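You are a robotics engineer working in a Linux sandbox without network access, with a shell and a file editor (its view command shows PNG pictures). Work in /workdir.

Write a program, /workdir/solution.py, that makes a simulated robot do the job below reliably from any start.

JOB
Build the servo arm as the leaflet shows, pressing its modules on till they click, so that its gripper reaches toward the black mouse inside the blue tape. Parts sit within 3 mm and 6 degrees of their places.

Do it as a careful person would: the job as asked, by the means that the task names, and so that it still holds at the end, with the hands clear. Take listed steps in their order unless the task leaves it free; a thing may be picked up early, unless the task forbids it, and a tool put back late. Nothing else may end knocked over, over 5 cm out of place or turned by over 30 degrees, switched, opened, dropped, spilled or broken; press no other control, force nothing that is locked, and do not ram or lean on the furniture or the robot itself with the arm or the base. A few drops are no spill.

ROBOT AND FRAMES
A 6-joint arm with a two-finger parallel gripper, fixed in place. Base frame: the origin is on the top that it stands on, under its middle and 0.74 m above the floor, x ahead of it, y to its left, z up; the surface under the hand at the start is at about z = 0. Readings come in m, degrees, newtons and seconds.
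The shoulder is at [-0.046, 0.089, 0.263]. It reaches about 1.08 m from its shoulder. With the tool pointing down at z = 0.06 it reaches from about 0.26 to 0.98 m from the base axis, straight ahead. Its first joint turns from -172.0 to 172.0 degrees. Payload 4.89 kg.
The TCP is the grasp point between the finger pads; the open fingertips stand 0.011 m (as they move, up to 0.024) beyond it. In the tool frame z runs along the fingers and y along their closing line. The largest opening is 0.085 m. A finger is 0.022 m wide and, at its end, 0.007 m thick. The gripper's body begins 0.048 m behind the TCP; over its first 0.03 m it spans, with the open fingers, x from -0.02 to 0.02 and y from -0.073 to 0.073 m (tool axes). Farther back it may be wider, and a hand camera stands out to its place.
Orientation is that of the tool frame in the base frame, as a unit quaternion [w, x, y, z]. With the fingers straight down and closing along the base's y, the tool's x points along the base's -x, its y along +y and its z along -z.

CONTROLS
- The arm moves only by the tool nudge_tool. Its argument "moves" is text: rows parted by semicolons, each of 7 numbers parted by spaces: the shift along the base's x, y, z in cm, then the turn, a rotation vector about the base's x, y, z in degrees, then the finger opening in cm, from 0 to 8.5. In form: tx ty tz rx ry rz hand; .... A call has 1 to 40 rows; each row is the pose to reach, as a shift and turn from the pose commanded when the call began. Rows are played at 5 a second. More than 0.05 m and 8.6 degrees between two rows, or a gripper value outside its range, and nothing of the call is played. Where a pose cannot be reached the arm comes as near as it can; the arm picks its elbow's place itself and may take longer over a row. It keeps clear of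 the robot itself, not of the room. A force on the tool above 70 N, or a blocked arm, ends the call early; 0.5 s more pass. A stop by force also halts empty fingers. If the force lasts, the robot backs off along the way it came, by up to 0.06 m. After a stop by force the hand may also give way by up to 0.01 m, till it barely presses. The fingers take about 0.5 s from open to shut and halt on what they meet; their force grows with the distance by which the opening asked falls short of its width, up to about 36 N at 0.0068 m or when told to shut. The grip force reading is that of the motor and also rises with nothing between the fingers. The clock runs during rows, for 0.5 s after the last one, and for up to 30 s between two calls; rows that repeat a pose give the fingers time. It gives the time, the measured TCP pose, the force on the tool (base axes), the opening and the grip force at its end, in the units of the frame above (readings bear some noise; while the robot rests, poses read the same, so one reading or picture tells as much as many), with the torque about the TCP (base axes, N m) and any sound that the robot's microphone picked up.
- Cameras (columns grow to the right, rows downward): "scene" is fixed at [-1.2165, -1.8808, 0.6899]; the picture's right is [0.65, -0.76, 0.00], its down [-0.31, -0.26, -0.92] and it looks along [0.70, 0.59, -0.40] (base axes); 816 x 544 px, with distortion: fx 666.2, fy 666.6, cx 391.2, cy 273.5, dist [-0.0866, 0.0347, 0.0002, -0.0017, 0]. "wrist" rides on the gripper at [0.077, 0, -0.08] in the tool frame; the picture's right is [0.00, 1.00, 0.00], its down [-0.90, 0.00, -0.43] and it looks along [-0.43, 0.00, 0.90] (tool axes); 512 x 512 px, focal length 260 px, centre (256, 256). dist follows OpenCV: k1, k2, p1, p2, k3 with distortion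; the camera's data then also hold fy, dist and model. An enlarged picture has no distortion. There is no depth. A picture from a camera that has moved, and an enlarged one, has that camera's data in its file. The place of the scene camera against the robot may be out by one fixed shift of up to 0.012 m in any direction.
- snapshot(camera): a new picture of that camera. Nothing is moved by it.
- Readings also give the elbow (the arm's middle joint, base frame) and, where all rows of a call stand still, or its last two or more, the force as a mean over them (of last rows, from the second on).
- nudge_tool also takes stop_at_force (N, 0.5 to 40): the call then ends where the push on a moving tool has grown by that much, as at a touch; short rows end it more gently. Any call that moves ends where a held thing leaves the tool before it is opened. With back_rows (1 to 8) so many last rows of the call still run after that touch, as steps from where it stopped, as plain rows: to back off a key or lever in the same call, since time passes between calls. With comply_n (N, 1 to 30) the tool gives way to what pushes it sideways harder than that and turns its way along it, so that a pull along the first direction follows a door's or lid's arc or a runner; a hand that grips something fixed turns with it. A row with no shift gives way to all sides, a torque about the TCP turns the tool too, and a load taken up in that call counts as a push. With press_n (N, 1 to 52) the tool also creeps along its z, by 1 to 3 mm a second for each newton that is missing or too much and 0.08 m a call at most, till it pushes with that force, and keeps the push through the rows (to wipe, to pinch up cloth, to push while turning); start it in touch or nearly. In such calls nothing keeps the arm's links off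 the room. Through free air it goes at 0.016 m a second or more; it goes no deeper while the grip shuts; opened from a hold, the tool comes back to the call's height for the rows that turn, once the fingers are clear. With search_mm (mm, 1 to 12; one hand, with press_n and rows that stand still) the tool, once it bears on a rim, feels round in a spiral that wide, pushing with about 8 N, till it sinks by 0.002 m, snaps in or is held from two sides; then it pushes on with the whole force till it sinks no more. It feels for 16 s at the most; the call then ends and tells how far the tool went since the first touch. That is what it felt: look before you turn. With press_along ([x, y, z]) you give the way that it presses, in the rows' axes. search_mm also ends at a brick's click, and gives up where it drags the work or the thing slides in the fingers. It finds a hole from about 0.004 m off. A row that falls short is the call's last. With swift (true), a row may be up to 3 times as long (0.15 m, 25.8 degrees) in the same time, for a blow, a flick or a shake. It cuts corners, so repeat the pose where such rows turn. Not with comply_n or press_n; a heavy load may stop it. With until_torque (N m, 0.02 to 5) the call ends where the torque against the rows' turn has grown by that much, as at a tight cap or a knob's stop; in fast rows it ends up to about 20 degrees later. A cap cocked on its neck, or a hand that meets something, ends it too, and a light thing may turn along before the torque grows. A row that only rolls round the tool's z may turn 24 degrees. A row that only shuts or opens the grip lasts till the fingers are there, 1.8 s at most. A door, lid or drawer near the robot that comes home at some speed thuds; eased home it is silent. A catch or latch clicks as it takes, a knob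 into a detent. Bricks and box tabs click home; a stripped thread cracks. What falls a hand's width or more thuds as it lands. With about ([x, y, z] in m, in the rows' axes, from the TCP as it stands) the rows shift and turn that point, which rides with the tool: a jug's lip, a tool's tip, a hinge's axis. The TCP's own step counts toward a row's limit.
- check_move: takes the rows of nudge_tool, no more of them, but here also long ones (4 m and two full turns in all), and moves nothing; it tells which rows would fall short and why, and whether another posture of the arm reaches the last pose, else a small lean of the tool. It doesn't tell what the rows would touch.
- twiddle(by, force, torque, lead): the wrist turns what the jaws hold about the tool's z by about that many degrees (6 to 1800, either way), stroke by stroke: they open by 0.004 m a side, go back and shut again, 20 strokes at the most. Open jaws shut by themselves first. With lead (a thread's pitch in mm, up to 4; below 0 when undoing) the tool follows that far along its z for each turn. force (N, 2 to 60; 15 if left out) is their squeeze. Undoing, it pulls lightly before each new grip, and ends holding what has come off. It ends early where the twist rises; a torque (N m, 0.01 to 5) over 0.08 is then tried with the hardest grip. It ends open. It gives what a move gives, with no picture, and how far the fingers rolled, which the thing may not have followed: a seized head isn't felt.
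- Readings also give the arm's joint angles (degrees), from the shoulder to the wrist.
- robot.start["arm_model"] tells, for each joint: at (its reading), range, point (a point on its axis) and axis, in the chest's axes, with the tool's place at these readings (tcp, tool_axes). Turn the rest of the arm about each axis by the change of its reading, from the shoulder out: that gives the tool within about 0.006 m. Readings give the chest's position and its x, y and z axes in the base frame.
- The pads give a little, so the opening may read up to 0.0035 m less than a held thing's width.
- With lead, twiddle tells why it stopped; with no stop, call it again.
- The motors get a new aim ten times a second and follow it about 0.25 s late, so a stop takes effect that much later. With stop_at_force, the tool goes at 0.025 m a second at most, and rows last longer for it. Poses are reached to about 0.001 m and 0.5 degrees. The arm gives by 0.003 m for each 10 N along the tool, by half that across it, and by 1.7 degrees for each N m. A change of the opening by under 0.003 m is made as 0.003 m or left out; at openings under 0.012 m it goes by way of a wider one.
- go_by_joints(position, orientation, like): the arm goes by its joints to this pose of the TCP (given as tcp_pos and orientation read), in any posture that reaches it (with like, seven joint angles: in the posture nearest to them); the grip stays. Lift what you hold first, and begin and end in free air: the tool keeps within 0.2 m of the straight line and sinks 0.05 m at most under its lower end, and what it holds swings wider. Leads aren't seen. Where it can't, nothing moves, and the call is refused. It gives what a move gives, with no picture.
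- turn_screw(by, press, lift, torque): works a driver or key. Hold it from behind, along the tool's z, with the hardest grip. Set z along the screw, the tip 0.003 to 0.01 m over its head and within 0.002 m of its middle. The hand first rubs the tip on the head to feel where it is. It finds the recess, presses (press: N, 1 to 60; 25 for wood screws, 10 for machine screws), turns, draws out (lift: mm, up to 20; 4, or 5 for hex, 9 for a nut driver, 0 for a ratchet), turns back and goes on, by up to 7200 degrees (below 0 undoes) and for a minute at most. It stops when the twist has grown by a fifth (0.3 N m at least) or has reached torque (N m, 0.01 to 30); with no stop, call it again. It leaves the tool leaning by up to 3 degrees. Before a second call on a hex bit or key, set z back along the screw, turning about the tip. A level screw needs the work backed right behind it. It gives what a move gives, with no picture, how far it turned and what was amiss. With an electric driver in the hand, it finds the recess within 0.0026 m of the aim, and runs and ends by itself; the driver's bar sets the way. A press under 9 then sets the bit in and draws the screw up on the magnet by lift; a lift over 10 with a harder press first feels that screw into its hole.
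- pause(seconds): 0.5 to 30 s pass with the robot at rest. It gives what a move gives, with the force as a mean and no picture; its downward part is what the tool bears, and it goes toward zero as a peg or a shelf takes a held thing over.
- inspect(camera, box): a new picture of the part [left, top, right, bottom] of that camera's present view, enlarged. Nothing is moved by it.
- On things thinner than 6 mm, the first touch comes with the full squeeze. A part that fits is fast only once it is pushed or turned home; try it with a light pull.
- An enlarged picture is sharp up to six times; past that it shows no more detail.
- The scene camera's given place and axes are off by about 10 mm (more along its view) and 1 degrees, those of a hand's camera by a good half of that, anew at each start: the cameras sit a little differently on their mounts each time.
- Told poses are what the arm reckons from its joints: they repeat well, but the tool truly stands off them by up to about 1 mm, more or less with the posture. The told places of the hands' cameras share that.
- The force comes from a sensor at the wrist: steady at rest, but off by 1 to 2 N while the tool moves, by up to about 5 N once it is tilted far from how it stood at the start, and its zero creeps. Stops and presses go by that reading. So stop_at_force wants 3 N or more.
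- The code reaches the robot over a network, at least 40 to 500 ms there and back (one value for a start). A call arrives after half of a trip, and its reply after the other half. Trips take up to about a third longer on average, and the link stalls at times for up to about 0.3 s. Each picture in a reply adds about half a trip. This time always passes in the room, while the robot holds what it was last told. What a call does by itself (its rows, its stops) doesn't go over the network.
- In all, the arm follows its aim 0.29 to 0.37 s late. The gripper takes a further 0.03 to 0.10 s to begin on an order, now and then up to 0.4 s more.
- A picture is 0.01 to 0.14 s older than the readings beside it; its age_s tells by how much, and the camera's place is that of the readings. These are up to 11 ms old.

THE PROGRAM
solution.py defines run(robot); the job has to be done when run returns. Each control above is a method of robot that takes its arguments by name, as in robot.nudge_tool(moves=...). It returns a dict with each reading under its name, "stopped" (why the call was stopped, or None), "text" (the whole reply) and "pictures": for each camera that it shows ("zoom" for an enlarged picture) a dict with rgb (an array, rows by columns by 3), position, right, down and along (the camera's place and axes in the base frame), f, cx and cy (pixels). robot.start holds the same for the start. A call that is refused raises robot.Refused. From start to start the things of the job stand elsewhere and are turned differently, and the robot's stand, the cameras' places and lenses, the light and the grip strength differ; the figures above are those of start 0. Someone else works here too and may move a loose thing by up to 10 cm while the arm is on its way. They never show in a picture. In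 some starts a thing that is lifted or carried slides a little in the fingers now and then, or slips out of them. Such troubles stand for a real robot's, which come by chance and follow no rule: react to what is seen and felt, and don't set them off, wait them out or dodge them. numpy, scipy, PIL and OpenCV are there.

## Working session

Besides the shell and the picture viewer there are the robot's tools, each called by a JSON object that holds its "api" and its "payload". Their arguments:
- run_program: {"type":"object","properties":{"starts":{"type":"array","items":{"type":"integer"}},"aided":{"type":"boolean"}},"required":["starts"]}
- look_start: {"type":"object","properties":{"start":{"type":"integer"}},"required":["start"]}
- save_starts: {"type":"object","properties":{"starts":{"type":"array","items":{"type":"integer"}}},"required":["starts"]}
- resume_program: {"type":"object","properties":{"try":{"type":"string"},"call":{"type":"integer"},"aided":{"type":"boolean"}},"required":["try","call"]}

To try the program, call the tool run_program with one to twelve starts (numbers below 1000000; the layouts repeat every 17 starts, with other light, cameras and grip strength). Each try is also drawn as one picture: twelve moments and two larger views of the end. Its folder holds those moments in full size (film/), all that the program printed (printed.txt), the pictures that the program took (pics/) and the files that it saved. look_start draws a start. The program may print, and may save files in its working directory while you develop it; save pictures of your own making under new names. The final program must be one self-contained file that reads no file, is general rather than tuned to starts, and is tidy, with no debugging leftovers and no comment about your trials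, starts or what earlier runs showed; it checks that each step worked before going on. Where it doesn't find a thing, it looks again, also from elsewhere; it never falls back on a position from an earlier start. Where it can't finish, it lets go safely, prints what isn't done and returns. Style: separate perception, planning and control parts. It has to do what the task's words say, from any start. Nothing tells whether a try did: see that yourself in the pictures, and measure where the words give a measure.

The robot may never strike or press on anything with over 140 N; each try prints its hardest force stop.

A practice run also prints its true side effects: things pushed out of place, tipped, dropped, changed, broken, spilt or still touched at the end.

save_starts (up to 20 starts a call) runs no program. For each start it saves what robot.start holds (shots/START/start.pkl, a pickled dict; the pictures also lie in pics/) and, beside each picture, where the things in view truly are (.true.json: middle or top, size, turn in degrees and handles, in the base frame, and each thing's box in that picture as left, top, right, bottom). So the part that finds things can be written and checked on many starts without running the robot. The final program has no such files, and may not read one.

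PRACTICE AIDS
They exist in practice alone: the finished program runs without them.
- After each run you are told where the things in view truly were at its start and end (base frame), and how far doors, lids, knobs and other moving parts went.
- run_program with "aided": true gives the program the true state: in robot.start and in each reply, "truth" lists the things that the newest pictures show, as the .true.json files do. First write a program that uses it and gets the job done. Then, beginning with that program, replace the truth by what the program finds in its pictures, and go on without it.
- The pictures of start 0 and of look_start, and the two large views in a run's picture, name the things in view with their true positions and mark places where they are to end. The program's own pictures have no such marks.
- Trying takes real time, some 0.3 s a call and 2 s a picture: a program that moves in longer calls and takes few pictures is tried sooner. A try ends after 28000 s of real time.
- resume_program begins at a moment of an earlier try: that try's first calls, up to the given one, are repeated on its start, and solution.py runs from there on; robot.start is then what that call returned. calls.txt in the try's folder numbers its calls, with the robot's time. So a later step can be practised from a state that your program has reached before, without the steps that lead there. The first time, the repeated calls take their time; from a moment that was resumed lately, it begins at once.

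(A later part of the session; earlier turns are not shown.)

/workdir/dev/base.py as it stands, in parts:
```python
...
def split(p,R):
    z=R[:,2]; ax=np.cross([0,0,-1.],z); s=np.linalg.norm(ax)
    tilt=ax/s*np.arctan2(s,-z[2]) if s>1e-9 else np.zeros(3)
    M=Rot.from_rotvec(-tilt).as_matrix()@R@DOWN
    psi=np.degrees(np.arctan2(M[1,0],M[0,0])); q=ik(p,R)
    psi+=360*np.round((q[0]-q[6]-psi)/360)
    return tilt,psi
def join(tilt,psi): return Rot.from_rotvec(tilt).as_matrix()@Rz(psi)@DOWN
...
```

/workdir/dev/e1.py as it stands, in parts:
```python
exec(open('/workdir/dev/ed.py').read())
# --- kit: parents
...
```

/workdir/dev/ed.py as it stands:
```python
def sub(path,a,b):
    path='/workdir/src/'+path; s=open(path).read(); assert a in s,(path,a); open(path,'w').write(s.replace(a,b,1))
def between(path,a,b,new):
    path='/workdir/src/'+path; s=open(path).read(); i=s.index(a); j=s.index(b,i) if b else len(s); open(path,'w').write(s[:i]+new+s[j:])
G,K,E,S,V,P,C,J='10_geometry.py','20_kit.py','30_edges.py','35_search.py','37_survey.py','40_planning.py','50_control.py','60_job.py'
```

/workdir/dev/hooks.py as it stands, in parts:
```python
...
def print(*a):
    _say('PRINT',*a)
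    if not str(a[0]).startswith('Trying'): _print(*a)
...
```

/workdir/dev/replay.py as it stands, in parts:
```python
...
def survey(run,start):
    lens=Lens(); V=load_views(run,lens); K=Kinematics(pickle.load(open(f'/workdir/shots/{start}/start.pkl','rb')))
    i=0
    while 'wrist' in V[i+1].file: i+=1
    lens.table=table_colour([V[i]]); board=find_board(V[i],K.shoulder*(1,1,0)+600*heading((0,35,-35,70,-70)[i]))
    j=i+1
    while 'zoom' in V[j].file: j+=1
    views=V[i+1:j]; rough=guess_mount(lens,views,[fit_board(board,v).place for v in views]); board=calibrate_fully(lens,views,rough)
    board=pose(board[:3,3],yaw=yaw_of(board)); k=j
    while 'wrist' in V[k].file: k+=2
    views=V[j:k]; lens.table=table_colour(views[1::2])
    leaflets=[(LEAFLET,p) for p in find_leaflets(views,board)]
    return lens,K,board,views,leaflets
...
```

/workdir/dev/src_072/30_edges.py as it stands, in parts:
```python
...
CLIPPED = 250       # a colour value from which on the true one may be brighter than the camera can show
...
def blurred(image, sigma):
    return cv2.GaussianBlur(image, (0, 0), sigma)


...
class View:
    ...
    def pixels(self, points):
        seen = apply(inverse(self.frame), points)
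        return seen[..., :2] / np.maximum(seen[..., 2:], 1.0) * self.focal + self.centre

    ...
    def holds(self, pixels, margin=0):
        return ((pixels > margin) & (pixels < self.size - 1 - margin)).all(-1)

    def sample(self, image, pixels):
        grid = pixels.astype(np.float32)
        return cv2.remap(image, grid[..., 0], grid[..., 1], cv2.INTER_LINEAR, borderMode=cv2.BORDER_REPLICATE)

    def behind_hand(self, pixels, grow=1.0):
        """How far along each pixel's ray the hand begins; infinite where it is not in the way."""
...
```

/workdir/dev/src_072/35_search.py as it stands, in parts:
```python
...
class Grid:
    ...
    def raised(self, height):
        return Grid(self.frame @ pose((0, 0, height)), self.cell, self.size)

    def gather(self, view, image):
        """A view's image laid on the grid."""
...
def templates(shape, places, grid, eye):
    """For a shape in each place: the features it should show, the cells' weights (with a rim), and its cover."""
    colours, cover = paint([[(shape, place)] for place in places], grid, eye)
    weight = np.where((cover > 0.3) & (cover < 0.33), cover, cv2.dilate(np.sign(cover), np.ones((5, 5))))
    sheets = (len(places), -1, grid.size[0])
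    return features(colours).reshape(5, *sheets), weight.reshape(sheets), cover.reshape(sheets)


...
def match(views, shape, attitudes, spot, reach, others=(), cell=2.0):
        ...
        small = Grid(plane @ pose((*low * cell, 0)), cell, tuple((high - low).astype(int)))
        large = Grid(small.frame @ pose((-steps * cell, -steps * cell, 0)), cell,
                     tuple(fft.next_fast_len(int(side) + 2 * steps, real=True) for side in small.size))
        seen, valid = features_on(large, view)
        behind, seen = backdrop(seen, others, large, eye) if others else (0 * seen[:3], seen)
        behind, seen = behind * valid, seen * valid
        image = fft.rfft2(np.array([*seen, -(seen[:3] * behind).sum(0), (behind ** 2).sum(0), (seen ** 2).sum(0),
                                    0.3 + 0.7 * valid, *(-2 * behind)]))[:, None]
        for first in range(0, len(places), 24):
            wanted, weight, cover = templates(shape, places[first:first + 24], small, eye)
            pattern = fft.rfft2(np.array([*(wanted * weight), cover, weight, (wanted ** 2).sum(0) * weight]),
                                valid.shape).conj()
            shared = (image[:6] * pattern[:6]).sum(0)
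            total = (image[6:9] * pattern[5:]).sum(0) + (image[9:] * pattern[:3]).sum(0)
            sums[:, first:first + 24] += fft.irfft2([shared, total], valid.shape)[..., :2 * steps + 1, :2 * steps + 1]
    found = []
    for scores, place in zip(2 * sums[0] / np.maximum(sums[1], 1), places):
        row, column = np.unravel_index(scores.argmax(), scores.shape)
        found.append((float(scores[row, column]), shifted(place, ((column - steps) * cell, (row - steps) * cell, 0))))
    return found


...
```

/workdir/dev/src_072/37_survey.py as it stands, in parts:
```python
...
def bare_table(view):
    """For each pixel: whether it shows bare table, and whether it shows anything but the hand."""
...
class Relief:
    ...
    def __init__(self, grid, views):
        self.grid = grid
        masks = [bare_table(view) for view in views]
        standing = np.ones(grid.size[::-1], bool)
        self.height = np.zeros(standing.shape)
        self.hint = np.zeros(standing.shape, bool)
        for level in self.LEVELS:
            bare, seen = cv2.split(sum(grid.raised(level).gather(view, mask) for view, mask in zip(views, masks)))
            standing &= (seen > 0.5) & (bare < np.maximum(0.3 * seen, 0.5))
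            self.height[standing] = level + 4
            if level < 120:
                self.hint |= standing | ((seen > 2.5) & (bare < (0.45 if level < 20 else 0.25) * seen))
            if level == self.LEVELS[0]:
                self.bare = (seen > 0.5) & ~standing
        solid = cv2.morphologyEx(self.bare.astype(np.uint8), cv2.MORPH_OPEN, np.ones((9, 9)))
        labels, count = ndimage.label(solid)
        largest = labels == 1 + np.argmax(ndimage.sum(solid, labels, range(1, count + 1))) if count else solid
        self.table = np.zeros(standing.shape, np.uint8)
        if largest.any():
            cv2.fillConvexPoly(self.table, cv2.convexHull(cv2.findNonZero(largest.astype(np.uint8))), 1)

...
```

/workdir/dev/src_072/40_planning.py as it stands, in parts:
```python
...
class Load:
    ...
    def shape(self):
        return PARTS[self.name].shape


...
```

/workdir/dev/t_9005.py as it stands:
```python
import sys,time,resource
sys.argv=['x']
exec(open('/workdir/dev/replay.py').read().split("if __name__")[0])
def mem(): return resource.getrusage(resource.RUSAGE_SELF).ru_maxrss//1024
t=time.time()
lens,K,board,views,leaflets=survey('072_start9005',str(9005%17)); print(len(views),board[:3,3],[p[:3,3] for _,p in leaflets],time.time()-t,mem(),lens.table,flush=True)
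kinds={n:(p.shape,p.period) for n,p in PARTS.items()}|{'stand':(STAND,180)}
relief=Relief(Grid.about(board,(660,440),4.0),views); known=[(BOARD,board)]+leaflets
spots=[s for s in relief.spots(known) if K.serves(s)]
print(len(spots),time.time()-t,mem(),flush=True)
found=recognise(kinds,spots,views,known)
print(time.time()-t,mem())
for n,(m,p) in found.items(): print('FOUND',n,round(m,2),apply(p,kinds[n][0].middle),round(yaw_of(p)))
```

```bash
cd /workdir && sed -i "s/while 'wrist' in V\[k\].file: k+=2/while k<len(V) and 'wrist' in V[k].file: k+=2/" dev/replay.py && sed -i "s/str(9005%17)/'9005'/" dev/t_9005.py && ls runs/072_start9005/pics | grep png | tr '\n' ' '
```

```text
000_scene.png 000_wrist.png 005_wrist.png 009_zoom.png 012_zoom.png 016_zoom.png 019_zoom.png 023_zoom.png 026_zoom.png 030_wrist.png 031_zoom.png 036_wrist.png 037_zoom.png 040_wrist.png 041_zoom.png 045_wrist.png 046_zoom.png 049_wrist.png 050_zoom.png 054_wrist.png 055_zoom.png 058_wrist.png 059_zoom.png 063_wrist.png 064_zoom.png 067_wrist.png 068_zoom.png 072_wrist.png 073_zoom.png 076_wrist.png 077_zoom.png 081_wrist.png 082_zoom.png 085_wrist.png 086_zoom.png 090_wrist.png 091_zoom.png 094_wrist.png 095_zoom.png 
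```

{"api": "save_starts", "payload": {"starts": [9005]}}

```text
shots/9005: start.pkl, pics/000_scene.true.json, pics/000_wrist.true.json
```

```bash
cd /workdir && timeout 560 python dev/t_9005.py
```

```text
30 [656.1 269.3   0.6] [array([675.6, 573.4,   2.2]), array([  7. , 579.7,   2.2])] 9.923325061798096 348 [147.  153.5 148.9]
114 12.658791780471802 349
73.68393802642822 392
FOUND battery 1.2 [447.3 254.8  13.3] 80
FOUND counterweight 1.01 [880.6 323.6   8.4] 70
FOUND turntable 0.96 [951.7 162.5  11.6] 40
FOUND base servo 0.92 [605.  109.9  24.4] -33
FOUND mouse 0.91 [519.3 418.4  16.3] -1
FOUND stop button 0.9 [412.6 552.3  13.6] 0
FOUND upper arm link 0.89 [845.6 250.3  39.6] 41
FOUND stand 0.85 [356.3 215.2  47.1] 0
FOUND shoulder servo 0.83 [939.5 272.3  24.5] -79
FOUND forearm 0.83 [776.8 416.6  13. ] -7
FOUND wrist servo 0.82 [380.6 140.   33.1] 33
FOUND controller 0.82 [311.1 311.7  12.1] 42
FOUND gripper 0.81 [319.3 420.6  60.3] 114
FOUND elbow servo 0.8 [940.8 388.7  24.4] -40
FOUND camera 0.78 [384.2 420.8  13.6] -161
```

```bash
cd /workdir && cat > solution.py <<'E'
import time, threading
def busy(seconds, tag):
    t = time.time(); last = 0
    while time.time() - t < seconds:
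        sum(range(10000))
        if time.time() - t > last + 10:
            last += 10; print(tag, last, flush=True)
def run(robot):
    robot.check_move(moves='0 0 0 0 0 0 8.5')
    done = threading.Event()
    def beat():
        while not done.wait(15):
            r = robot.check_move(moves='0 0 0 0 0 0 8.5'); print('beat', repr(r['text'])[:150], flush=True)
    th = threading.Thread(target=beat, daemon=True); th.start()
    busy(40, 'with beat')
    done.set(); th.join()
    robot.check_move(moves='0 0 0 0 0 0 8.5')
    busy(330, 'silent')
    robot.check_move(moves='0 0 0 0 0 0 8.5')
    print('survived')
E
grep -h "recognise" runs/06[0-9]*/log.txt runs/05[0-9]*/log.txt 2>/dev/null | cut -c1-170 | awk '{print}' | tail -40
```

```text
[82 105s]    recognise 120 spots, missing [] low [('controller', 0.74)] (128.9s)
[82 102s]    recognise 103 spots, missing [] low [('camera', 0.74), ('elbow servo', 0.72), ('controller', 0.72), ('gripper', 0.69)] (119.1s)
[82 104s]    recognise 116 spots, missing [] low [('elbow servo', 0.72)] (129.7s)
[82 106s]    recognise 119 spots, missing [] low [('controller', 0.68)] (128.0s)
[82 104s]    recognise 122 spots, missing [] low [] (105.7s)
[82 101s]    recognise 106 spots, missing [] low [('shoulder servo', 0.75), ('camera', 0.73), ('controller', 0.72), ('elbow servo', 0.72), ('gripper', 0.69)] (98.1s)
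[82 116s]    recognise 113 spots, missing [] low [('controller', 0.72)] (103.3s)
[82 106s]    recognise 103 spots, missing [] low [('controller', 0.74)] (100.6s)
[82 104s]    recognise 106 spots, missing [] (51.7s)
[82 103s]    recognise 105 spots, missing [] low [('elbow servo', 0.73), ('camera', 0.71), ('controller', 0.7)] (53.9s)
```

{"api": "run_program", "payload": {"starts": [9005], "aided": true}}

```text
start 9005: the program ran to its end; ended at 70 s after 5 calls; force stops 0; side effects: none; picture: runs/074_start9005/film.png
truly, at the start (base frame, m): arm battery middle [0.446, 0.255, 0.013], turned 81.0 degrees; black mouse middle [0.518, 0.419, 0.016], turned -1.0 degrees; servo controller middle [0.31, 0.312, 0.012], turned 42.0 degrees; red stop button middle [0.411, 0.552, 0.013], turned -1.0 degrees; base servo middle [0.604, 0.11, 0.024], turned -33.0 degrees; turntable middle [0.951, 0.163, 0.012], turned 40.0 degrees; shoulder servo middle [0.939, 0.273, 0.024], turned -79.0 degrees; upper arm link middle [0.845, 0.251, 0.039], turned 41.0 degrees; blue elbow servo middle [0.94, 0.389, 0.024], turned -40.0 degrees; forearm tube middle [0.775, 0.417, 0.013], turned -7.0 degrees; counterweight middle [0.88, 0.324, 0.008], turned 70.0 degrees; wrist servo middle [0.38, 0.139, 0.033], turned 33.0 degrees; small gripper middle [0.318, 0.421, 0.06], turned 114.0 degrees; white camera middle [0.383, 0.421, 0.013], turned -161.0 degrees; board leaflet middle [0.005, 0.579, 0.133], turned 0.0 degrees; green terminal block middle [0.143, 0.38, 0.011], turned 0.0 degrees
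truly, at the end (base frame, m): arm battery middle [0.446, 0.255, 0.013], turned 81.0 degrees; black mouse middle [0.518, 0.419, 0.016], turned -1.0 degrees; servo controller middle [0.31, 0.312, 0.012], turned 42.0 degrees; red stop button middle [0.411, 0.552, 0.013], turned -1.0 degrees; base servo middle [0.604, 0.11, 0.024], turned -33.0 degrees; turntable middle [0.951, 0.163, 0.012], turned 40.0 degrees; shoulder servo middle [0.939, 0.273, 0.024], turned -79.0 degrees; upper arm link middle [0.845, 0.251, 0.039], turned 41.0 degrees; blue elbow servo middle [0.94, 0.389, 0.024], turned -40.0 degrees; forearm tube middle [0.775, 0.417, 0.013], turned -7.0 degrees; counterweight middle [0.88, 0.324, 0.008], turned 70.0 degrees; wrist servo middle [0.38, 0.139, 0.033], turned 33.0 degrees; small gripper middle [0.318, 0.421, 0.06], turned 114.0 degrees; white camera middle [0.383, 0.421, 0.013], turned -161.0 degrees; board leaflet middle [0.005, 0.579, 0.133], turned 0.0 degrees; green terminal block middle [0.143, 0.38, 0.011], turned 0.0 degrees
with beat 10
beat 'every row is in reach'
with beat 20
with beat 30
with beat 40
beat 'every row is in reach'
silent 10
silent 20
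silent 30
silent 40
silent 50
silent 60
silent 70
silent 80
silent 90
silent 100
silent 110
silent 120
silent 130
silent 140
silent 150
silent 160
silent 170
silent 180
silent 190
silent 200
silent 210
silent 220
silent 230
silent 240
silent 250
silent 260
silent 270
silent 280
silent 290
silent 300
silent 310
silent 320
silent 330
survived
```

```bash
cd /workdir && sed -n 1,30p src/10_geometry.py && sed -n 1,135p src/30_edges.py; grep -n "cache" src/*.py
```

```text
"""Builds the servo arm kit on its base board, in the order of its leaflet.

Lengths are in mm and angles in degrees; poses are 4 x 4 matrices in the robot's base frame.
The file has five parts: geometry, the kit's description, perception, planning and control.
"""
import collections
import functools
import itertools
import re
from dataclasses import dataclass, field, replace

import cv2
import numpy as np
from scipy import fft, ndimage
from scipy.spatial import ConvexHull, KDTree
from scipy.spatial.transform import Rotation


# ======================================================================================
# Geometry
# ======================================================================================

def score(option):
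    """The number that leads a tuple, to sort options by."""
    return option[0]


def turn(vector):
    """Rotation matrix of a rotation vector."""
    return cv2.Rodrigues(np.radians(np.asarray(vector, float)))[0]


# ======================================================================================
# Perception
# ======================================================================================

# How the materials look, as red, green and blue over those of the table.
COLOURS = {
    'table': (1, 1, 1), 'black': (0.26, 0.26, 0.26), 'gloss': (0.2, 0.2, 0.2), 'wheel': (0.36, 0.36, 0.37),
    'white': (1.35, 1.32, 1.26), 'metal': (1, 1, 1), 'steel': (0.72, 0.72, 0.72), 'shaded steel': (0.52, 0.52, 0.52),
    'blue': (0.45, 0.58, 1.05), 'red': (1.1, 0.36, 0.32), 'yellow': (0.7, 0.54, 0.22), 'green': (0.42, 0.66, 0.52),
    'wood': (1.25, 1.0, 0.65), 'tape': (0.4, 0.7, 1.1), 'tan': (0.62, 0.57, 0.45), 'paper': (1.2, 1.15, 1.1),
    'socket': (0.42, 0.42, 0.42),
}
CLIPPED = 250       # a colour value from which on the true one may be brighter than the camera can show
FICKLE = ('metal', 'steel', 'shaded steel', 'yellow', 'socket')     # these look much lighter or darker with the light


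def blurred(image, sigma):
    return cv2.GaussianBlur(image, (0, 0), sigma)


class Lens:
    """What is learnt of the wrist camera: where it truly sits on the tool, and how it shows the table."""

    def __init__(self):
        self.mount = TOLD_MOUNT.copy()
        self.table = np.full(3, 128.0)


class View:
    """One picture of the wrist camera, with the tool's pose and opening at that moment."""

    def __init__(self, picture, tool, opening, lens):
        self.rgb = picture['rgb']
        self.focal = picture['f']
        self.centre = np.array([picture['cx'], picture['cy']]) - 0.5
        self.size = np.array(self.rgb.shape[1::-1])
        self.tool, self.opening, self.lens = tool, opening, lens

    @property
    def frame(self):
        return self.tool @ self.lens.mount

    def smooth(self):
        """The picture without its grain; what is too bright for the camera is taken to be as grey as it can be."""
        grey = (self.rgb / self.lens.table).max(2, keepdims=True) * self.lens.table
        return blurred(np.where(self.rgb < CLIPPED, self.rgb, grey).astype(np.float32), 0.8)

    def free_of_hand(self):
        """One where the hand does not hide the picture."""
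        coarse = np.stack(np.meshgrid(*(np.arange(4.0, side, 8) for side in self.size)), -1)
        free = np.isinf(self.behind_hand(coarse.reshape(-1, 2), grow=3.0)).reshape(coarse.shape[:2])
        return cv2.resize(cv2.erode(free.astype(np.float32), np.ones((3, 3))), tuple(self.size))

    def pixels(self, points):
        seen = apply(inverse(self.frame), points)
        return seen[..., :2] / np.maximum(seen[..., 2:], 1.0) * self.focal + self.centre

    def rays(self, pixels):
        """Rays through pixels, scaled to advance by one along the camera's axis."""
        return np.c_[(pixels - self.centre) / self.focal, np.ones(len(pixels))] @ self.frame[:3, :3].T

    def holds(self, pixels, margin=0):
        return ((pixels > margin) & (pixels < self.size - 1 - margin)).all(-1)

    def sample(self, image, pixels):
        grid = pixels.astype(np.float32)
        return cv2.remap(image, grid[..., 0], grid[..., 1], cv2.INTER_LINEAR, borderMode=cv2.BORDER_REPLICATE)

    def behind_hand(self, pixels, grow=1.0):
        """How far along each pixel's ray the hand begins; infinite where it is not in the way."""
        rays = self.rays(pixels) @ self.tool[:3, :3]
        rays[np.abs(rays) < 1e-9] = 1e-9
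        boxes = hand_boxes(self.opening)[:7] + np.array([-grow, grow])[:, None]
        reach = (boxes[:, :, None] - self.lens.mount[:3, 3]) / rays
        enter, leave = reach.min(1).max(2), reach.max(1).min(2)
        return np.where((enter < leave) & (enter > 0), enter, np.inf).min(0)


@dataclass
class Outline:
    """Points on the edges that a shape should show in a view."""
    points: np.ndarray      # in the base frame
    pixels: np.ndarray
    normals: np.ndarray     # across the edge, in the picture
    change: np.ndarray      # the way the colour changes along the normal; zero if unknown
    scale: float            # pixels per mm
    length: float           # mm of edge per point


def outline(view, shape, place, others=(), spacing=5.0):
    """The visible edges between unlike materials. Others are (shape, pose) that may stand in the way."""
    eye = apply(inverse(place), view.frame[:3, 3])
    scale = view.focal / np.linalg.norm(eye - shape.middle)
    ends, owner, crease = [], [], []
    for number, solid in enumerate(shape.solids):
        facing = (solid.planes[:, :3] @ eye + solid.planes[:, 3] > 0)[solid.sides]
        square = (solid.planes[solid.sides[:, 0], :3] * solid.planes[solid.sides[:, 1], :3]).sum(1) < 0.1
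        inner = facing.all(1) & square & (solid.material == 'white')
        used = inner | (facing[:, 0] != facing[:, 1])
        ends.append(solid.edges[used])
        owner.append(np.full(used.sum(), number))
        crease.append(inner[used])
    ends, owner, crease = np.concatenate(ends), np.concatenate(owner), np.concatenate(crease)
    drawn = view.pixels(apply(place, ends))
    counts = np.minimum(np.linalg.norm(drawn[:, 1] - drawn[:, 0], axis=1) / spacing + 0.7, 200).astype(int)
    edge = np.repeat(np.arange(len(ends)), counts)
    share = (np.arange(len(edge)) - (np.cumsum(counts) - counts)[edge] + 0.5) / counts[edge]
    points = apply(place, ends[edge, 0] + share[:, None] * (ends[edge, 1] - ends[edge, 0]))
    pixels = view.pixels(points)
    inside = view.holds(pixels, 5)
    edge, points, pixels = edge[inside], points[inside], pixels[inside]
    normals = unit(drawn[edge, 1] - drawn[edge, 0])[:, ::-1] * [-1, 1]

    rays = view.rays(np.concatenate([pixels, pixels - 1.2 * normals, pixels + 1.2 * normals]))
    depth, hit = (a.reshape(3, -1) for a in shape.cast(eye, rays @ place[:3, :3]))
    distance = apply(inverse(view.frame), points)[:, 2]
    names = np.array([solid.material for solid in shape.solids] + ['table'])
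    before, after = names[hit[1]], names[hit[2]]
    visible = (depth[0] > distance - 0.4) & ((hit[1] == owner[edge]) | (hit[2] == owner[edge]))
    hand = view.behind_hand(pixels)
    visible &= (hand > distance) & (np.isinf(hand) | (hit[1:] >= 0).all(0))
    for other, there in others:
        start = apply(inverse(there), view.frame[:3, 3])
        far, which = (a.reshape(3, -1) for a in other.cast(start, rays @ there[:3, :3]))
        visible &= far[0] > distance - 1.0
        behind = np.array([solid.material for solid in other.solids] + ['table'])[which]
        before = np.where(far[1] < depth[1], behind[1], before)
        after = np.where(far[2] < depth[2], behind[2], after)
        depth = np.minimum(depth, far)
    change = np.array([np.subtract(COLOURS[b], COLOURS[a]) for a, b in zip(before, after)]).reshape(-1, 3)
    dark = np.isin([before, after], ('black', 'gloss'))
src/10_geometry.py:177:    @functools.cached_property
src/10_geometry.py:203:@functools.cache
src/10_geometry.py:254:@functools.cache
src/10_geometry.py:263:@functools.cache
src/30_edges.py:45:    @functools.cached_property
src/30_edges.py:51:    @functools.cached_property
src/40_planning.py:458:@functools.cache
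```

```bash
cd /workdir && sed -n 135,330p src/30_edges.py; grep -n "\.smooth\|free_of_hand\|\.rgb" src/*.py
```

```text
    dark = np.isin([before, after], ('black', 'gloss'))
    known = (np.linalg.norm(change, axis=1) > 0.5) & (dark.any(0) | ~np.isin([before, after], FICKLE).any(0))
    keep = visible & (((before != after) & ~dark.all(0)) | crease[edge])
    return Outline(points[keep], pixels[keep], normals[keep], (unit(change) * known[:, None])[keep],
                   scale, spacing / scale)


def find_edges(view, lines, reach):
    """For each point of an outline: how many pixels off the picture's edge lies, and its contrast."""
    reach = max(3, int(reach * lines.scale))
    steps = np.arange(-reach - 2.0, reach + 3.0)
    across = lines.pixels[:, None] + steps[None, :, None] * lines.normals[:, None]
    along = (lines.normals[:, ::-1] * [1, -1])[:, None]
    profile = np.mean([view.sample(view.smooth, across + side * along) for side in (-1.5, 0, 1.5)], axis=0)
    slope = (profile[:, 2:] - profile[:, :-2]) / 2
    as_expected = (slope * lines.change[:, None]).sum(2)
    slope = np.where(lines.change.any(1)[:, None], as_expected, np.linalg.norm(slope, axis=2))
    left, mid, right = slope[:, :-2], slope[:, 1:-1], slope[:, 2:]
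    steps = steps[2:-2]
    peaks = (mid >= left) & (mid > right)
    merit = peaks * np.sqrt(np.maximum(mid, 0)) * np.exp(-0.7 * (steps / reach) ** 2)
    best = (np.arange(len(merit)), merit.argmax(1))
    fine = 0.5 * (left - right)[best] / np.minimum((left - 2 * mid + right)[best], -1e-6)
    return steps[best[1]] + np.clip(fine, -1, 1), np.where(merit[best] > 0, mid[best], 0)


def edge_equations(view, lines, reach):
    """Misses in mm, their weights, and the way each point has to move to shrink its miss."""
    if not len(lines.points):
        return np.zeros(0), np.zeros(0), np.zeros((0, 3))
    offset, contrast = find_edges(view, lines, reach)
    seen = apply(inverse(view.frame), lines.points)
    way = np.c_[lines.normals, -(lines.normals * seen[:, :2]).sum(1) / seen[:, 2]]
    weight = np.clip((contrast - 1.5) / 6, 0, 1) * lines.length / 10 / 0.15 ** 2
    return offset * seen[:, 2] / view.focal, weight, way @ view.frame[:3, :3].T


def motion_columns(points, way, about):
    """How the misses answer to a shift along, and a turn about, the axes of a frame."""
    return np.c_[way @ about[:3, :3], np.radians(np.cross(points - about[:3, 3], way) @ about[:3, :3])]


def robust_step(matrix, miss, weight, sigmas, so_far, reach):
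    """Least squares step that pays little heed to outliers and keeps near the first guess."""
    prior = np.asarray(sigmas, float) ** -2
    step = np.zeros(len(prior))
    for tolerance in np.geomspace(reach, max(reach / 4, 0.25), 6):
        trust = weight / (1 + ((miss - matrix @ step) / tolerance) ** 2) ** 2
        step = np.linalg.solve(matrix.T @ (matrix * trust[:, None]) + np.diag(prior),
                               matrix.T @ (trust * miss) - prior * so_far)
    return step


@dataclass
class Sighting:
    """A fitted pose, and for each view the share of the outline that the picture bears out."""
    place: np.ndarray
    support: np.ndarray


ON_TABLE = (20, 20, 0.25, 0.05, 0.05, 20)
ANYHOW = (10, 10, 10, 15, 15, 15)
POSE_NOISE = 0.25


def fit_pose(shape, place, views, sigmas=ON_TABLE, reaches=(4, 2.5, 1.5, 1, 0.8), others=(), axes=None):
    """Moves a shape till its edges meet those in the views.

    The sigmas say how freely it may shift along and turn about the given axes (else the base's).
    """
    sigmas = np.r_[sigmas, np.full(3 * len(views), POSE_NOISE if len(views) > 1 else 1e-3)]
    total = np.zeros(len(sigmas))
    for reach in reaches:
        about = pose(apply(place, shape.middle), np.eye(3) if axes is None else axes)
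        rows, misses, weights = [], [], []
        for k, view in enumerate(views):
            own = slice(6 + 3 * k, 9 + 3 * k)
            lines = outline(view, shape, shifted(place, total[own]), others)
            miss, weight, way = edge_equations(view, lines, reach)
            block = np.zeros((len(miss), len(sigmas)))
            block[:, :6], block[:, own] = motion_columns(lines.points, way, about), way
            rows.append(block), misses.append(miss), weights.append(weight)
        step = robust_step(np.concatenate(rows), np.concatenate(misses), np.concatenate(weights), sigmas, total, reach)
        total += step
        place = about @ small_pose(step[:6]) @ inverse(about) @ place
    return Sighting(place, np.array([support(view, shape, shifted(place, total[6 + 3 * k:9 + 3 * k]), others)
                                     for k, view in enumerate(views)]))


def support(view, shape, place, others=()):
    """The share of a shape's outline that a view bears out; not a number if little of it shows."""
    lines = outline(view, shape, place, others)
    if len(lines.points) < 12:
        return np.nan
    offset, contrast = find_edges(view, lines, 1.5)
    return float(np.mean((np.abs(offset) < max(0.6 * lines.scale, 0.9)) & (contrast > 2.0)))


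def calibrate(lens, views, board):
    """Finds the camera's place on the tool and the board's pose from views of the board."""
    sigmas = np.r_[30, 30, 3, 0.1, 0.1, 10, 10, 10, 10, 1, 1, 1, np.full(3 * len(views), POSE_NOISE)]
    total = np.zeros(len(sigmas))
    for reach in (7, 5, 4, 3, 2, 1.5, 1, 1):
        rows, misses, weights = [], [], []
        for k, view in enumerate(views):
            own = slice(12 + 3 * k, 15 + 3 * k)
            lines = outline(view, BOARD, shifted(board, total[own]), spacing=7)
            miss, weight, way = edge_equations(view, lines, reach)
            block = np.zeros((len(miss), len(sigmas)))
            block[:, :6] = motion_columns(lines.points, way, board)
            block[:, 6:12], block[:, own] = -motion_columns(lines.points, way, view.frame), way
            rows.append(block), misses.append(miss), weights.append(weight * 0.2)
        step = robust_step(np.concatenate(rows), np.concatenate(misses), np.concatenate(weights), sigmas, total, reach)
        total += step
        board = board @ small_pose(step[:6])
        lens.mount = lens.mount @ small_pose(step[6:12])
    return Sighting(board, np.array([support(view, BOARD, shifted(board, total[12 + 3 * k:15 + 3 * k]))
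                                     for k, view in enumerate(views)]))


def calibrate_fully(lens, views, board):
    """Calibrates till the result stands still and all views bear it out; the board's pose, or None.

    Views that never come to agree are left out, as long as four remain.
    """
    for _ in range(10):
        found = calibrate(lens, views, board)
        steady, board = difference(board, found.place)[0] < 0.15, found.place
        agreeing = [view for view, share in zip(views, found.support) if share > 0.6]
        if steady and len(agreeing) == len(views):
            return board
        if steady and len(agreeing) < 4:
            break
        views = agreeing if steady else views
    return None


def guess_mount(lens, views, boards):
    """Roughly places the camera so that the board's poses, found view by view, come to agree."""
    middles = np.array([board[:3, 3] for board in boards])
    rows = [np.c_[view.frame[:3, :3], -np.eye(3)] for view in views]
    matrix = np.r_[np.concatenate(rows), np.diag([0.05, 0.05, 0.05, 0, 0, 1])]
    wanted = np.r_[-middles.ravel(), np.zeros(6)]
    answer = np.linalg.lstsq(matrix, wanted, rcond=None)[0]
    lens.mount = lens.mount @ pose(answer[:3])
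    return pose(answer[3:], yaw=yaw_of(np.sum(boards, axis=0)))
src/30_edges.py:35:        self.rgb = picture['rgb']
src/30_edges.py:38:        self.size = np.array(self.rgb.shape[1::-1])
src/30_edges.py:48:        grey = (self.rgb / self.lens.table).max(2, keepdims=True) * self.lens.table
src/30_edges.py:49:        return blurred(np.where(self.rgb < CLIPPED, self.rgb, grey).astype(np.float32), 0.8)
src/30_edges.py:52:    def free_of_hand(self):
src/30_edges.py:148:    profile = np.mean([view.sample(view.smooth, across + side * along) for side in (-1.5, 0, 1.5)], axis=0)
src/35_search.py:12:    colours = np.concatenate([blurred(view.rgb.astype(np.float32), 0.8)[::4, ::4].reshape(-1, 3) for view in views])
src/35_search.py:88:    ratios = grid.gather(view, blurred(view.smooth, max(blur, 0.3)) / view.lens.table.astype(np.float32))
src/35_search.py:89:    valid = cv2.erode((grid.gather(view, view.free_of_hand) > 0.9).astype(np.float32), np.ones((5, 5)))
src/35_search.py:185:        flat = [top.gather(view, view.smooth[..., 0])[2:-2, 2:-2] for view in views]
src/37_survey.py:11:    ratios = cv2.resize(view.smooth, None, fx=shrink, fy=shrink, interpolation=cv2.INTER_AREA) / view.lens.table
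src/37_survey.py:15:    return np.dstack([(1 - cv2.resize(busy, tuple(view.size))) * view.free_of_hand, view.free_of_hand])
src/37_survey.py:84:        shown = np.mean(view.sample(view.free_of_hand, pixels[None]).ravel() * view.holds(pixels))
src/37_survey.py:222:    grey = np.log(view.smooth.mean(2) + 10)
src/37_survey.py:224:    return np.dstack([pattern * view.free_of_hand, view.free_of_hand])
```

```bash
cd /workdir && python - <<'E'
exec(open('dev/ed.py').read())
sub(E, '''    @functools.cached_property
    def smooth(self):
        """The picture without its grain; what is too bright for the camera is taken to be as grey as it can be."""
        grey = (self.rgb / self.lens.table).max(2, keepdims=True) * self.lens.table
        return blurred(np.where(self.rgb < CLIPPED, self.rgb, grey).astype(np.float32), 0.8)

    @functools.cached_property
    def free_of_hand(self):
        """One where the hand does not hide the picture."""
        coarse = np.stack(np.meshgrid(*(np.arange(4.0, side, 8) for side in self.size)), -1)
        free = np.isinf(self.behind_hand(coarse.reshape(-1, 2), grow=3.0)).reshape(coarse.shape[:2])
        return cv2.resize(cv2.erode(free.astype(np.float32), np.ones((3, 3))), tuple(self.size))
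''', '''    @property
    @functools.lru_cache(12)
    def smooth(self):
        """The picture without its grain; what is too bright for the camera is taken to be as grey as it can be."""
        colours, clipped = self.rgb.astype(np.float32), np.nonzero(self.rgb >= CLIPPED)
        colours[clipped] = (colours[clipped[:2]] / self.lens.table).max(1) * self.lens.table[clipped[2]]
        return blurred(colours, 0.8)

    @functools.cached_property
    def free_blocks(self):
        """One for each block of pixels that the hand does not hide."""
        coarse = np.stack(np.meshgrid(*(np.arange(4.0, side, 8) for side in self.size)), -1)
        free = np.isinf(self.behind_hand(coarse.reshape(-1, 2), grow=3.0)).reshape(coarse.shape[:2])
        return cv2.erode(free.astype(np.float32), np.ones((3, 3)))

    @property
    def free_of_hand(self):
        return cv2.resize(self.free_blocks, tuple(self.size))
''')
sub(S, '''        for first in range(0, len(places), 24):
            wanted, weight, cover = templates(shape, places[first:first + 24], small, eye)
''', '''        at_once = int(np.clip(3e5 / valid.size, 1, 24))
        for batch in (slice(first, first + at_once) for first in range(0, len(places), at_once)):
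            wanted, weight, cover = templates(shape, places[batch], small, eye)
''')
sub(S, '''            sums[:, first:first + 24] += fft''', '''            sums[:, batch] += fft''')
sub(S, '''    for scores, place in zip(2 * sums[0] / np.maximum(sums[1], 1), places):
''', '''    for shared, total, place in zip(*sums, places):
        scores = 2 * shared / np.maximum(total, 1)
''')
sub(V, '''        masks = [bare_table(view) for view in views]
''', '''        votes = np.zeros((len(self.LEVELS), *grid.size[::-1], 2), np.float32)
        for view in views:
            mask = bare_table(view)
            for level, counts in zip(self.LEVELS, votes):
                counts += grid.raised(level).gather(view, mask)
''')
sub(V, '''        for level in self.LEVELS:
            bare, seen = cv2.split(sum(grid.raised(level).gather(view, mask) for view, mask in zip(views, masks)))
''', '''        for level, (bare, seen) in zip(self.LEVELS, map(cv2.split, votes)):
''')
sub(V, '''        shown = np.mean(view.sample(view.free_of_hand, pixels[None]).ravel() * view.holds(pixels))
''', '''        shown = np.mean(view.sample(view.free_blocks, (pixels[None] - 3.5) / 8).ravel() * view.holds(pixels))
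''')
E
python dev/t_mem.py
```

```text
numpy rss 27 peak 27
cv2 rss 43 peak 42
scipy rss 75 peak 75
rot rss 79 peak 78
src rss 95 peak 95
before colour rss 123 peak 124
after rss 123 peak 129
before colour rss 152 peak 202
after rss 159 peak 202
before leaflets rss 159 peak 202
30 (512, 512, 3) 9.887006759643555 rss 251 peak 251
114 12.602600336074829 rss 252 peak 252
69.68925905227661 rss 178 peak 252
{'battery': 1.204, 'counterweight': 1.006, 'turntable': 0.962, 'base servo': 0.921, 'mouse': 0.912, 'stop button': 0.896, 'upper arm link': 0.886, 'stand': 0.845, 'shoulder servo': 0.833, 'forearm': 0.831, 'wrist servo': 0.824, 'controller': 0.821, 'gripper': 0.813, 'elbow servo': 0.804, 'camera': 0.777}
```

```bash
cd /workdir && sed -n 170,275p src/10_geometry.py; sed -n 455,475p src/40_planning.py; grep -n "surface(\|rests(" src/*.py | cut -c1-150
```

```text
        self.points = np.concatenate([solid.points for solid in solids])
        self.low, self.high = self.points.min(0), self.points.max(0)
        self.middle = (self.low + self.high) / 2
        self.radius = np.linalg.norm(self.points - self.middle, axis=1).max()
        self.corners = self.points[ConvexHull(self.points).vertices]
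        self.bounds = np.array([(solid.low, solid.high) for solid in solids])

    def centroid(self):
        volumes = [ConvexHull(solid.points).volume for solid in self.solids]
        return np.average([solid.points.mean(0) for solid in self.solids], axis=0, weights=volumes)

    def back_to_front(self, eye):
        """The solids' numbers, in an order in which none hides a later one from an eye."""
        low, high = self.bounds[:, None, 0], self.bounds[:, None, 1]
        apart = high <= self.bounds[:, 0] + 0.05
        hides = (apart & (eye < high)).any(2) | (apart.transpose(1, 0, 2) & (eye > low)).any(2)
        hides = hides & ~hides.T
        left, order = list(range(len(self.solids))), []
        while left:
            order.append(left.pop(int(hides[np.ix_(left, left)].sum(1).argmin())))
        return order

    def cast(self, origin, rays):
        """Depth and number of the first solid on each ray; the number is -1 on a miss."""
        depths = np.array([solid.depth(origin, rays) for solid in self.solids])
        nearest = depths.min(0)
        return nearest, np.where(np.isfinite(nearest), depths.argmin(0), -1)

    def gap(self, points):
        return np.min([solid.gap(points) for solid in self.solids], axis=0)


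@functools.cache
def surface(shape):
    """Points spread over a shape's surface."""
    spacing = float(np.clip(shape.radius / 16, 3.5, 14))
    clouds = []
    for solid in shape.solids:
        for first, second in solid.edges:
            clouds.append(np.linspace(first, second, 2 + int(np.linalg.norm(second - first) / spacing)))
        lines = [np.linspace(a, b, 2 + int((b - a) / spacing)) for a, b in zip(solid.low, solid.high)]
        grid = np.stack(np.meshgrid(*lines), -1).reshape(-1, 3)
        gaps = solid.gap(grid)
        clouds.append(grid[(gaps < 0.01) & (gaps > -0.9 * spacing)])
    cloud = np.concatenate(clouds)
    return cloud[np.unique(np.round(cloud / (spacing / 2)), axis=0, return_index=True)[1]]


def directions(count):
    """Unit vectors spread evenly over the sphere."""
    heights = 1 - (2 * np.arange(count) + 1) / count
    return np.array([np.sqrt(1 - z ** 2) * heading(137.508 * k) + (0, 0, z) for k, z in enumerate(heights)])


def angle_between(first, second):
    return np.degrees(np.arccos(np.clip((first * second).sum(-1), -1, 1)))


def settle(shape, ups):
    """Lets a shape topple from some attitudes till it rests; each is given as the way up in the shape's frame."""
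    arms, drift = shape.centroid - shape.corners, np.zeros_like(ups)
    for step in np.r_[np.full(220, 0.03), np.geomspace(0.03, 0.001, 80)]:
        arm = arms[(ups @ arms.T).argmax(1)]
        drift = 0.85 * drift + unit(arm - ups * (arm * ups).sum(1, keepdims=True))
        ups = unit(ups - step * unit(drift))
    return ups


def laid(shape, up):
    """The pose of a shape on a table with one of its directions up, and its middle over the origin."""
    lay = Rotation.align_vectors([(0, 0, 1)], [up])[0].as_matrix()
    return pose((*-(lay @ shape.middle)[:2], -(shape.corners @ lay[2]).min()), lay)


def unlike(ups, period, apart):
    """Thins directions out, counting those as the same that a turn by the period brings together."""
    spins, kept = np.array([turn((0, 0, angle)) for angle in np.arange(0, 360, period)]), []
    for up in ups:
        if all(angle_between(spins @ up, other).min() > apart for other in kept):
            kept.append(up)
    return kept


@functools.cache
def rests(shape, period=360.0):
    """The poses in which a shape is likely to lie on a table; upright comes first."""
    ends = settle(shape, directions(600))
    shares = (ends @ ends.T > 0.99).mean(1)
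    likely = [ends[k] for k in np.argsort(-shares) if shares[k] > 0.012]
    return [laid(shape, up) for up in unlike([np.array([0, 0, 1.0])] + likely, period, 20)]


@functools.cache
def topples(shape):
    """Attitudes in which a shape may be let go, and those in which it then comes to rest, as ways up.

    The third array tells by how many degrees each attitude lies clear of tipping some other way.
    """
    ups = directions(1500)
    ends = settle(shape, ups)
    margins = np.degrees(np.arccos(np.where(ends @ ends.T > 0.9, -1, ups @ ups.T).max(1).clip(-1, 1)))
    sure = (margins > 8) & (angle_between(ups, ends) < 62)
    flat = np.array(unlike(np.r_[[(0, 0, 1.0)], ends[sure]], 360, 5))
    return (np.r_[flat, ups[sure]], np.r_[flat, flat[(ends[sure] @ flat.T).argmax(1)]],
            np.r_[np.full(len(flat), 90), margins[sure]])
    return [(line, wanted) for line, wanted in lines if abs(line @ up) < 0.6]


@functools.cache
def grips(name, up, rough):
    """All ways to hold a part that lies with some direction up: (cost, width, the tool's pose in its frame).

    Rough grips need not be square to its faces; they are good only for dragging it.
    """
    part, up, found = PARTS[name], unit(up), []
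    for (closing, wanted), lean in itertools.product(closing_lines(part, up, rough), np.arange(-67.5, 68, 7.5)):
        axes = finger_axes(closing, up, lean)
        points = (surface(part.shape) - part.shape.centroid) @ axes
        for low, high in stretches(points[:, 1]):
            piece, chosen = points[(points[:, 1] > low) & (points[:, 1] < high)], []
            for cost, width, spot in pad_places(piece, up @ axes, 6.0 if rough else 0.3):
                fits = abs(width - (wanted or width)) < 1 and low + 12 < spot[1] - width / 2 < high - 12 - width
                alike = [other for wide, other in chosen if abs(wide - width) < 8]
                if fits and len(alike) < 5 and all(np.linalg.norm(spot - other) > 9 for other in alike):
                    chosen.append((width, spot))
                    tool = pose(part.shape.centroid, axes) @ pose(spot - (0, 0, tip_reach(width)))
src/10_geometry.py:204:def surface(shape):
src/10_geometry.py:255:def rests(shape, period=360.0):
src/35_search.py:250:    likeness, place = max(match([view], BOARD, all_yaws(rests(BOARD)[0], step=7.5), spot, 480, cell=5.0), key=score)
src/37_survey.py:109:                attitudes = all_yaws(rests(shape)[0], period, 15 if shape.radius < 70 else 10)
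src/37_survey.py:141:    return [attitude for rest in rests(part.shape, part.period)
src/37_survey.py:218:    own, middle = apply(place, surface(shape)), apply(place, shape.middle)
src/40_planning.py:160:        return np.concatenate([apply(place, surface(shape)) for shape, place in self.things(without)] + [self.clutter])
src/40_planning.py:467:        points = (surface(part.shape) - part.shape.centroid) @ axes
src/40_planning.py:503:    own = apply(inverse(tool) @ place, surface(PARTS[name].shape))
src/40_planning.py:715:    own, options = apply(place, surface(part.shape)), []
```

```bash
cd /workdir && sed -n 120,200p src/40_planning.py; cat dev/stress2.py | head -60
```

```text
        return [name for name in self.built if not PARTS[name].clicks]

    def assembly(self):
        """The same as one shape."""
        return Shape(*[Solid(solid.material, apply(place, solid.points))
                       for shape, place in self.structure() for solid in shape.solids])

    def things(self, without=None):
        """All known things as (shape, pose)."""
        found = [(PARTS[name].shape, place) for name, place in self.loose.items() if name != without] + self.fixtures
        if self.board is not None:
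            found += [(shape, self.board @ place) for shape, place in self.structure()]
        return found

    def around(self, point, distance, without=None):
        """The known things that come within about a distance of a point, seen from above."""
        return [(shape, place) for shape, place in self.things(without)
                if np.linalg.norm((apply(place, shape.middle) - point)[:2]) < distance + shape.radius]

    def floors(self, spot, reach):
        """The levels near a spot on which a dropped part may lie, as (middle, reach)."""
        tops = collections.defaultdict(list)
        for solid in self.assembly().solids:
            corners = apply(self.board, solid.points)
            if np.linalg.norm((corners - spot)[:, :2], axis=1).min() < reach or not tops:
                tops[round((solid.high[2] - DECK) / 14)].append(corners)
        found = [(np.r_[spot[:2], self.table], reach)]
        for level, corners in tops.items():
            low, high = (pick(np.concatenate(corners), 0)[:2] for pick in (np.min, np.max))
            low, high = np.maximum(low - 15, spot[:2] - reach), np.minimum(high + 15, spot[:2] + reach)
            if (low < high).all():
                found.append((np.r_[(low + high) / 2, self.table + DECK + 14 * level], (high - low).max() / 2))
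        return found

    def levels(self, point):
        """The heights of the table, and of the board if it lies near a point."""
        over_board = (np.abs(apply(inverse(self.board), point)[:2]) < BOARD.high[:2] + 20).all()
        return [self.table] + [self.table + DECK] * int(over_board)

    def cloud(self, without=None):
        return np.concatenate([apply(place, surface(shape)) for shape, place in self.things(without)] + [self.clutter])

    def before(self, name):
        """The scene as it will be when it is a part's turn."""
        done = list(PARTS)[:list(PARTS).index(name)]
        return replace(self, built={**{other: pose(PARTS[other].seat) for other in done}, **self.built},
                       loose={other: place for other, place in self.loose.items() if other not in done})

    def enclose(self):
        """Bounds the free space by the leaflets' backs, and takes what lies between the known things for table."""
        corners = np.concatenate([apply(place, shape.corners) for shape, place in self.things()])
        self.wall = self.board @ pose((0, max(apply(inverse(self.board), corners)[:, 1].max(), 380), 0))
        feet = np.concatenate([apply(place, shape.corners) for shape, place in self.things() if shape is not LEAFLET])
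        self.ground = ConvexHull(feet[:, :2]).equations

    def note(self, name, place):
        """Takes in where a part was found; what was taken for clutter there is that part."""
        self.loose[name] = place
        lifted = np.c_[self.clutter[:, :2], np.full(len(self.clutter), apply(place, PARTS[name].shape.middle)[2])]
        self.clutter = self.clutter[PARTS[name].shape.gap(apply(inverse(place), lifted)) > 16]

    def true_seat(self, name, seat):
        """A part's seat as the part under it really stands; the play of their joint takes up some of a twist."""
        part = PARTS[name]
        if not part.parent:
            return seat
        under = self.built[part.parent]
        twist = wrap(yaw_of(under), PARTS[part.parent].period)
        error = under @ inverse(pose(PARTS[part.parent].seat, yaw=yaw_of(under) - twist))
        return spun(error @ seat, part.mate, -np.clip(twist, -PLAY, PLAY))

    def in_the_way(self, name):
        """The loose parts that lie where a part is to go."""
        seated = [(PARTS[name].shape, self.board @ pose(PARTS[name].seat))]
        return [other for other, place in self.loose.items()
                if other != name and overlaps(PARTS[other].shape, place, seated, -4.0)]

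    def bars(self, tool):
        return any(is_near(tool, other, 12, 8) for other in self.barred)


exec(open('/workdir/dev/dry.py').read().split("if __name__")[0])
S=pickle.load(open('/workdir/dev/scenes.pkl','rb'))
def make(seed):
    own_pool=seed>=1000
    rng=np.random.default_rng(seed)
    r,st,state,cl=S[rng.integers(len(S))]; sc=scene_of(state,cl); k=Kinematics(st)
    pool=np.concatenate([[apply(inverse(s[2]['board']),apply(P,PARTS[n].shape.middle)) for n,P in s[2]['loose'].items()] for s in S if abs(yaw_of(s[2]['board'])-yaw_of(sc.board))<10])
    sc.loose={}
    for n in sorted(PARTS,key=lambda n:-PARTS[n].shape.radius):
        if own_pool: pool=np.array([apply(inverse(s[2]['board']),apply(s[2]['loose'][n],PARTS[n].shape.middle)) for s in S if n in s[2]['loose']])
        tree=KDTree(sc.cloud()[:,:2]); sh=PARTS[n].shape
        for _ in range(3000):
            c=apply(sc.board,pool[rng.integers(len(pool))]+np.r_[rng.normal(0,45 if own_pool else 25,2),0]); 
            P=pose((c[0],c[1],sc.table),yaw=rng.uniform(0,360))@pose((-sh.middle[0],-sh.middle[1],0))
            rr=np.linalg.norm((c-k.shoulder)[:2]); own=apply(P,surface(sh))
            if 200<rr<1055 and tree.query(own[:,:2])[0].min()>22 and apply(inverse(sc.board),c)[1]>-260 and not any(s_.gap(apply(inverse(Q),own)).min()<0 for s_,Q in sc.things()): break
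        sc.loose[n]=P
    sc.loose={n:sc.loose[n] for n in PARTS}; sc.enclose()
    return k,sc,r
if __name__=='__main__':
  for seed in range(int(sys.argv[1]),int(sys.argv[2])):
    k,sc,r=make(seed); t=time.time()
    print(seed,r[-8:],dry(k,sc),round(time.time()-t),flush=True)
```

```bash
cd /workdir && sed -i 's/read().split("if __name__")\[0\])/read().rsplit("if __name__",1)[0])/' dev/t_mem2.py && python dev/t_mem2.py
```

```text
rss 93 peak 93
topples rss 94 peak 128
rss 109 peak 133
rss 107 peak 141
```

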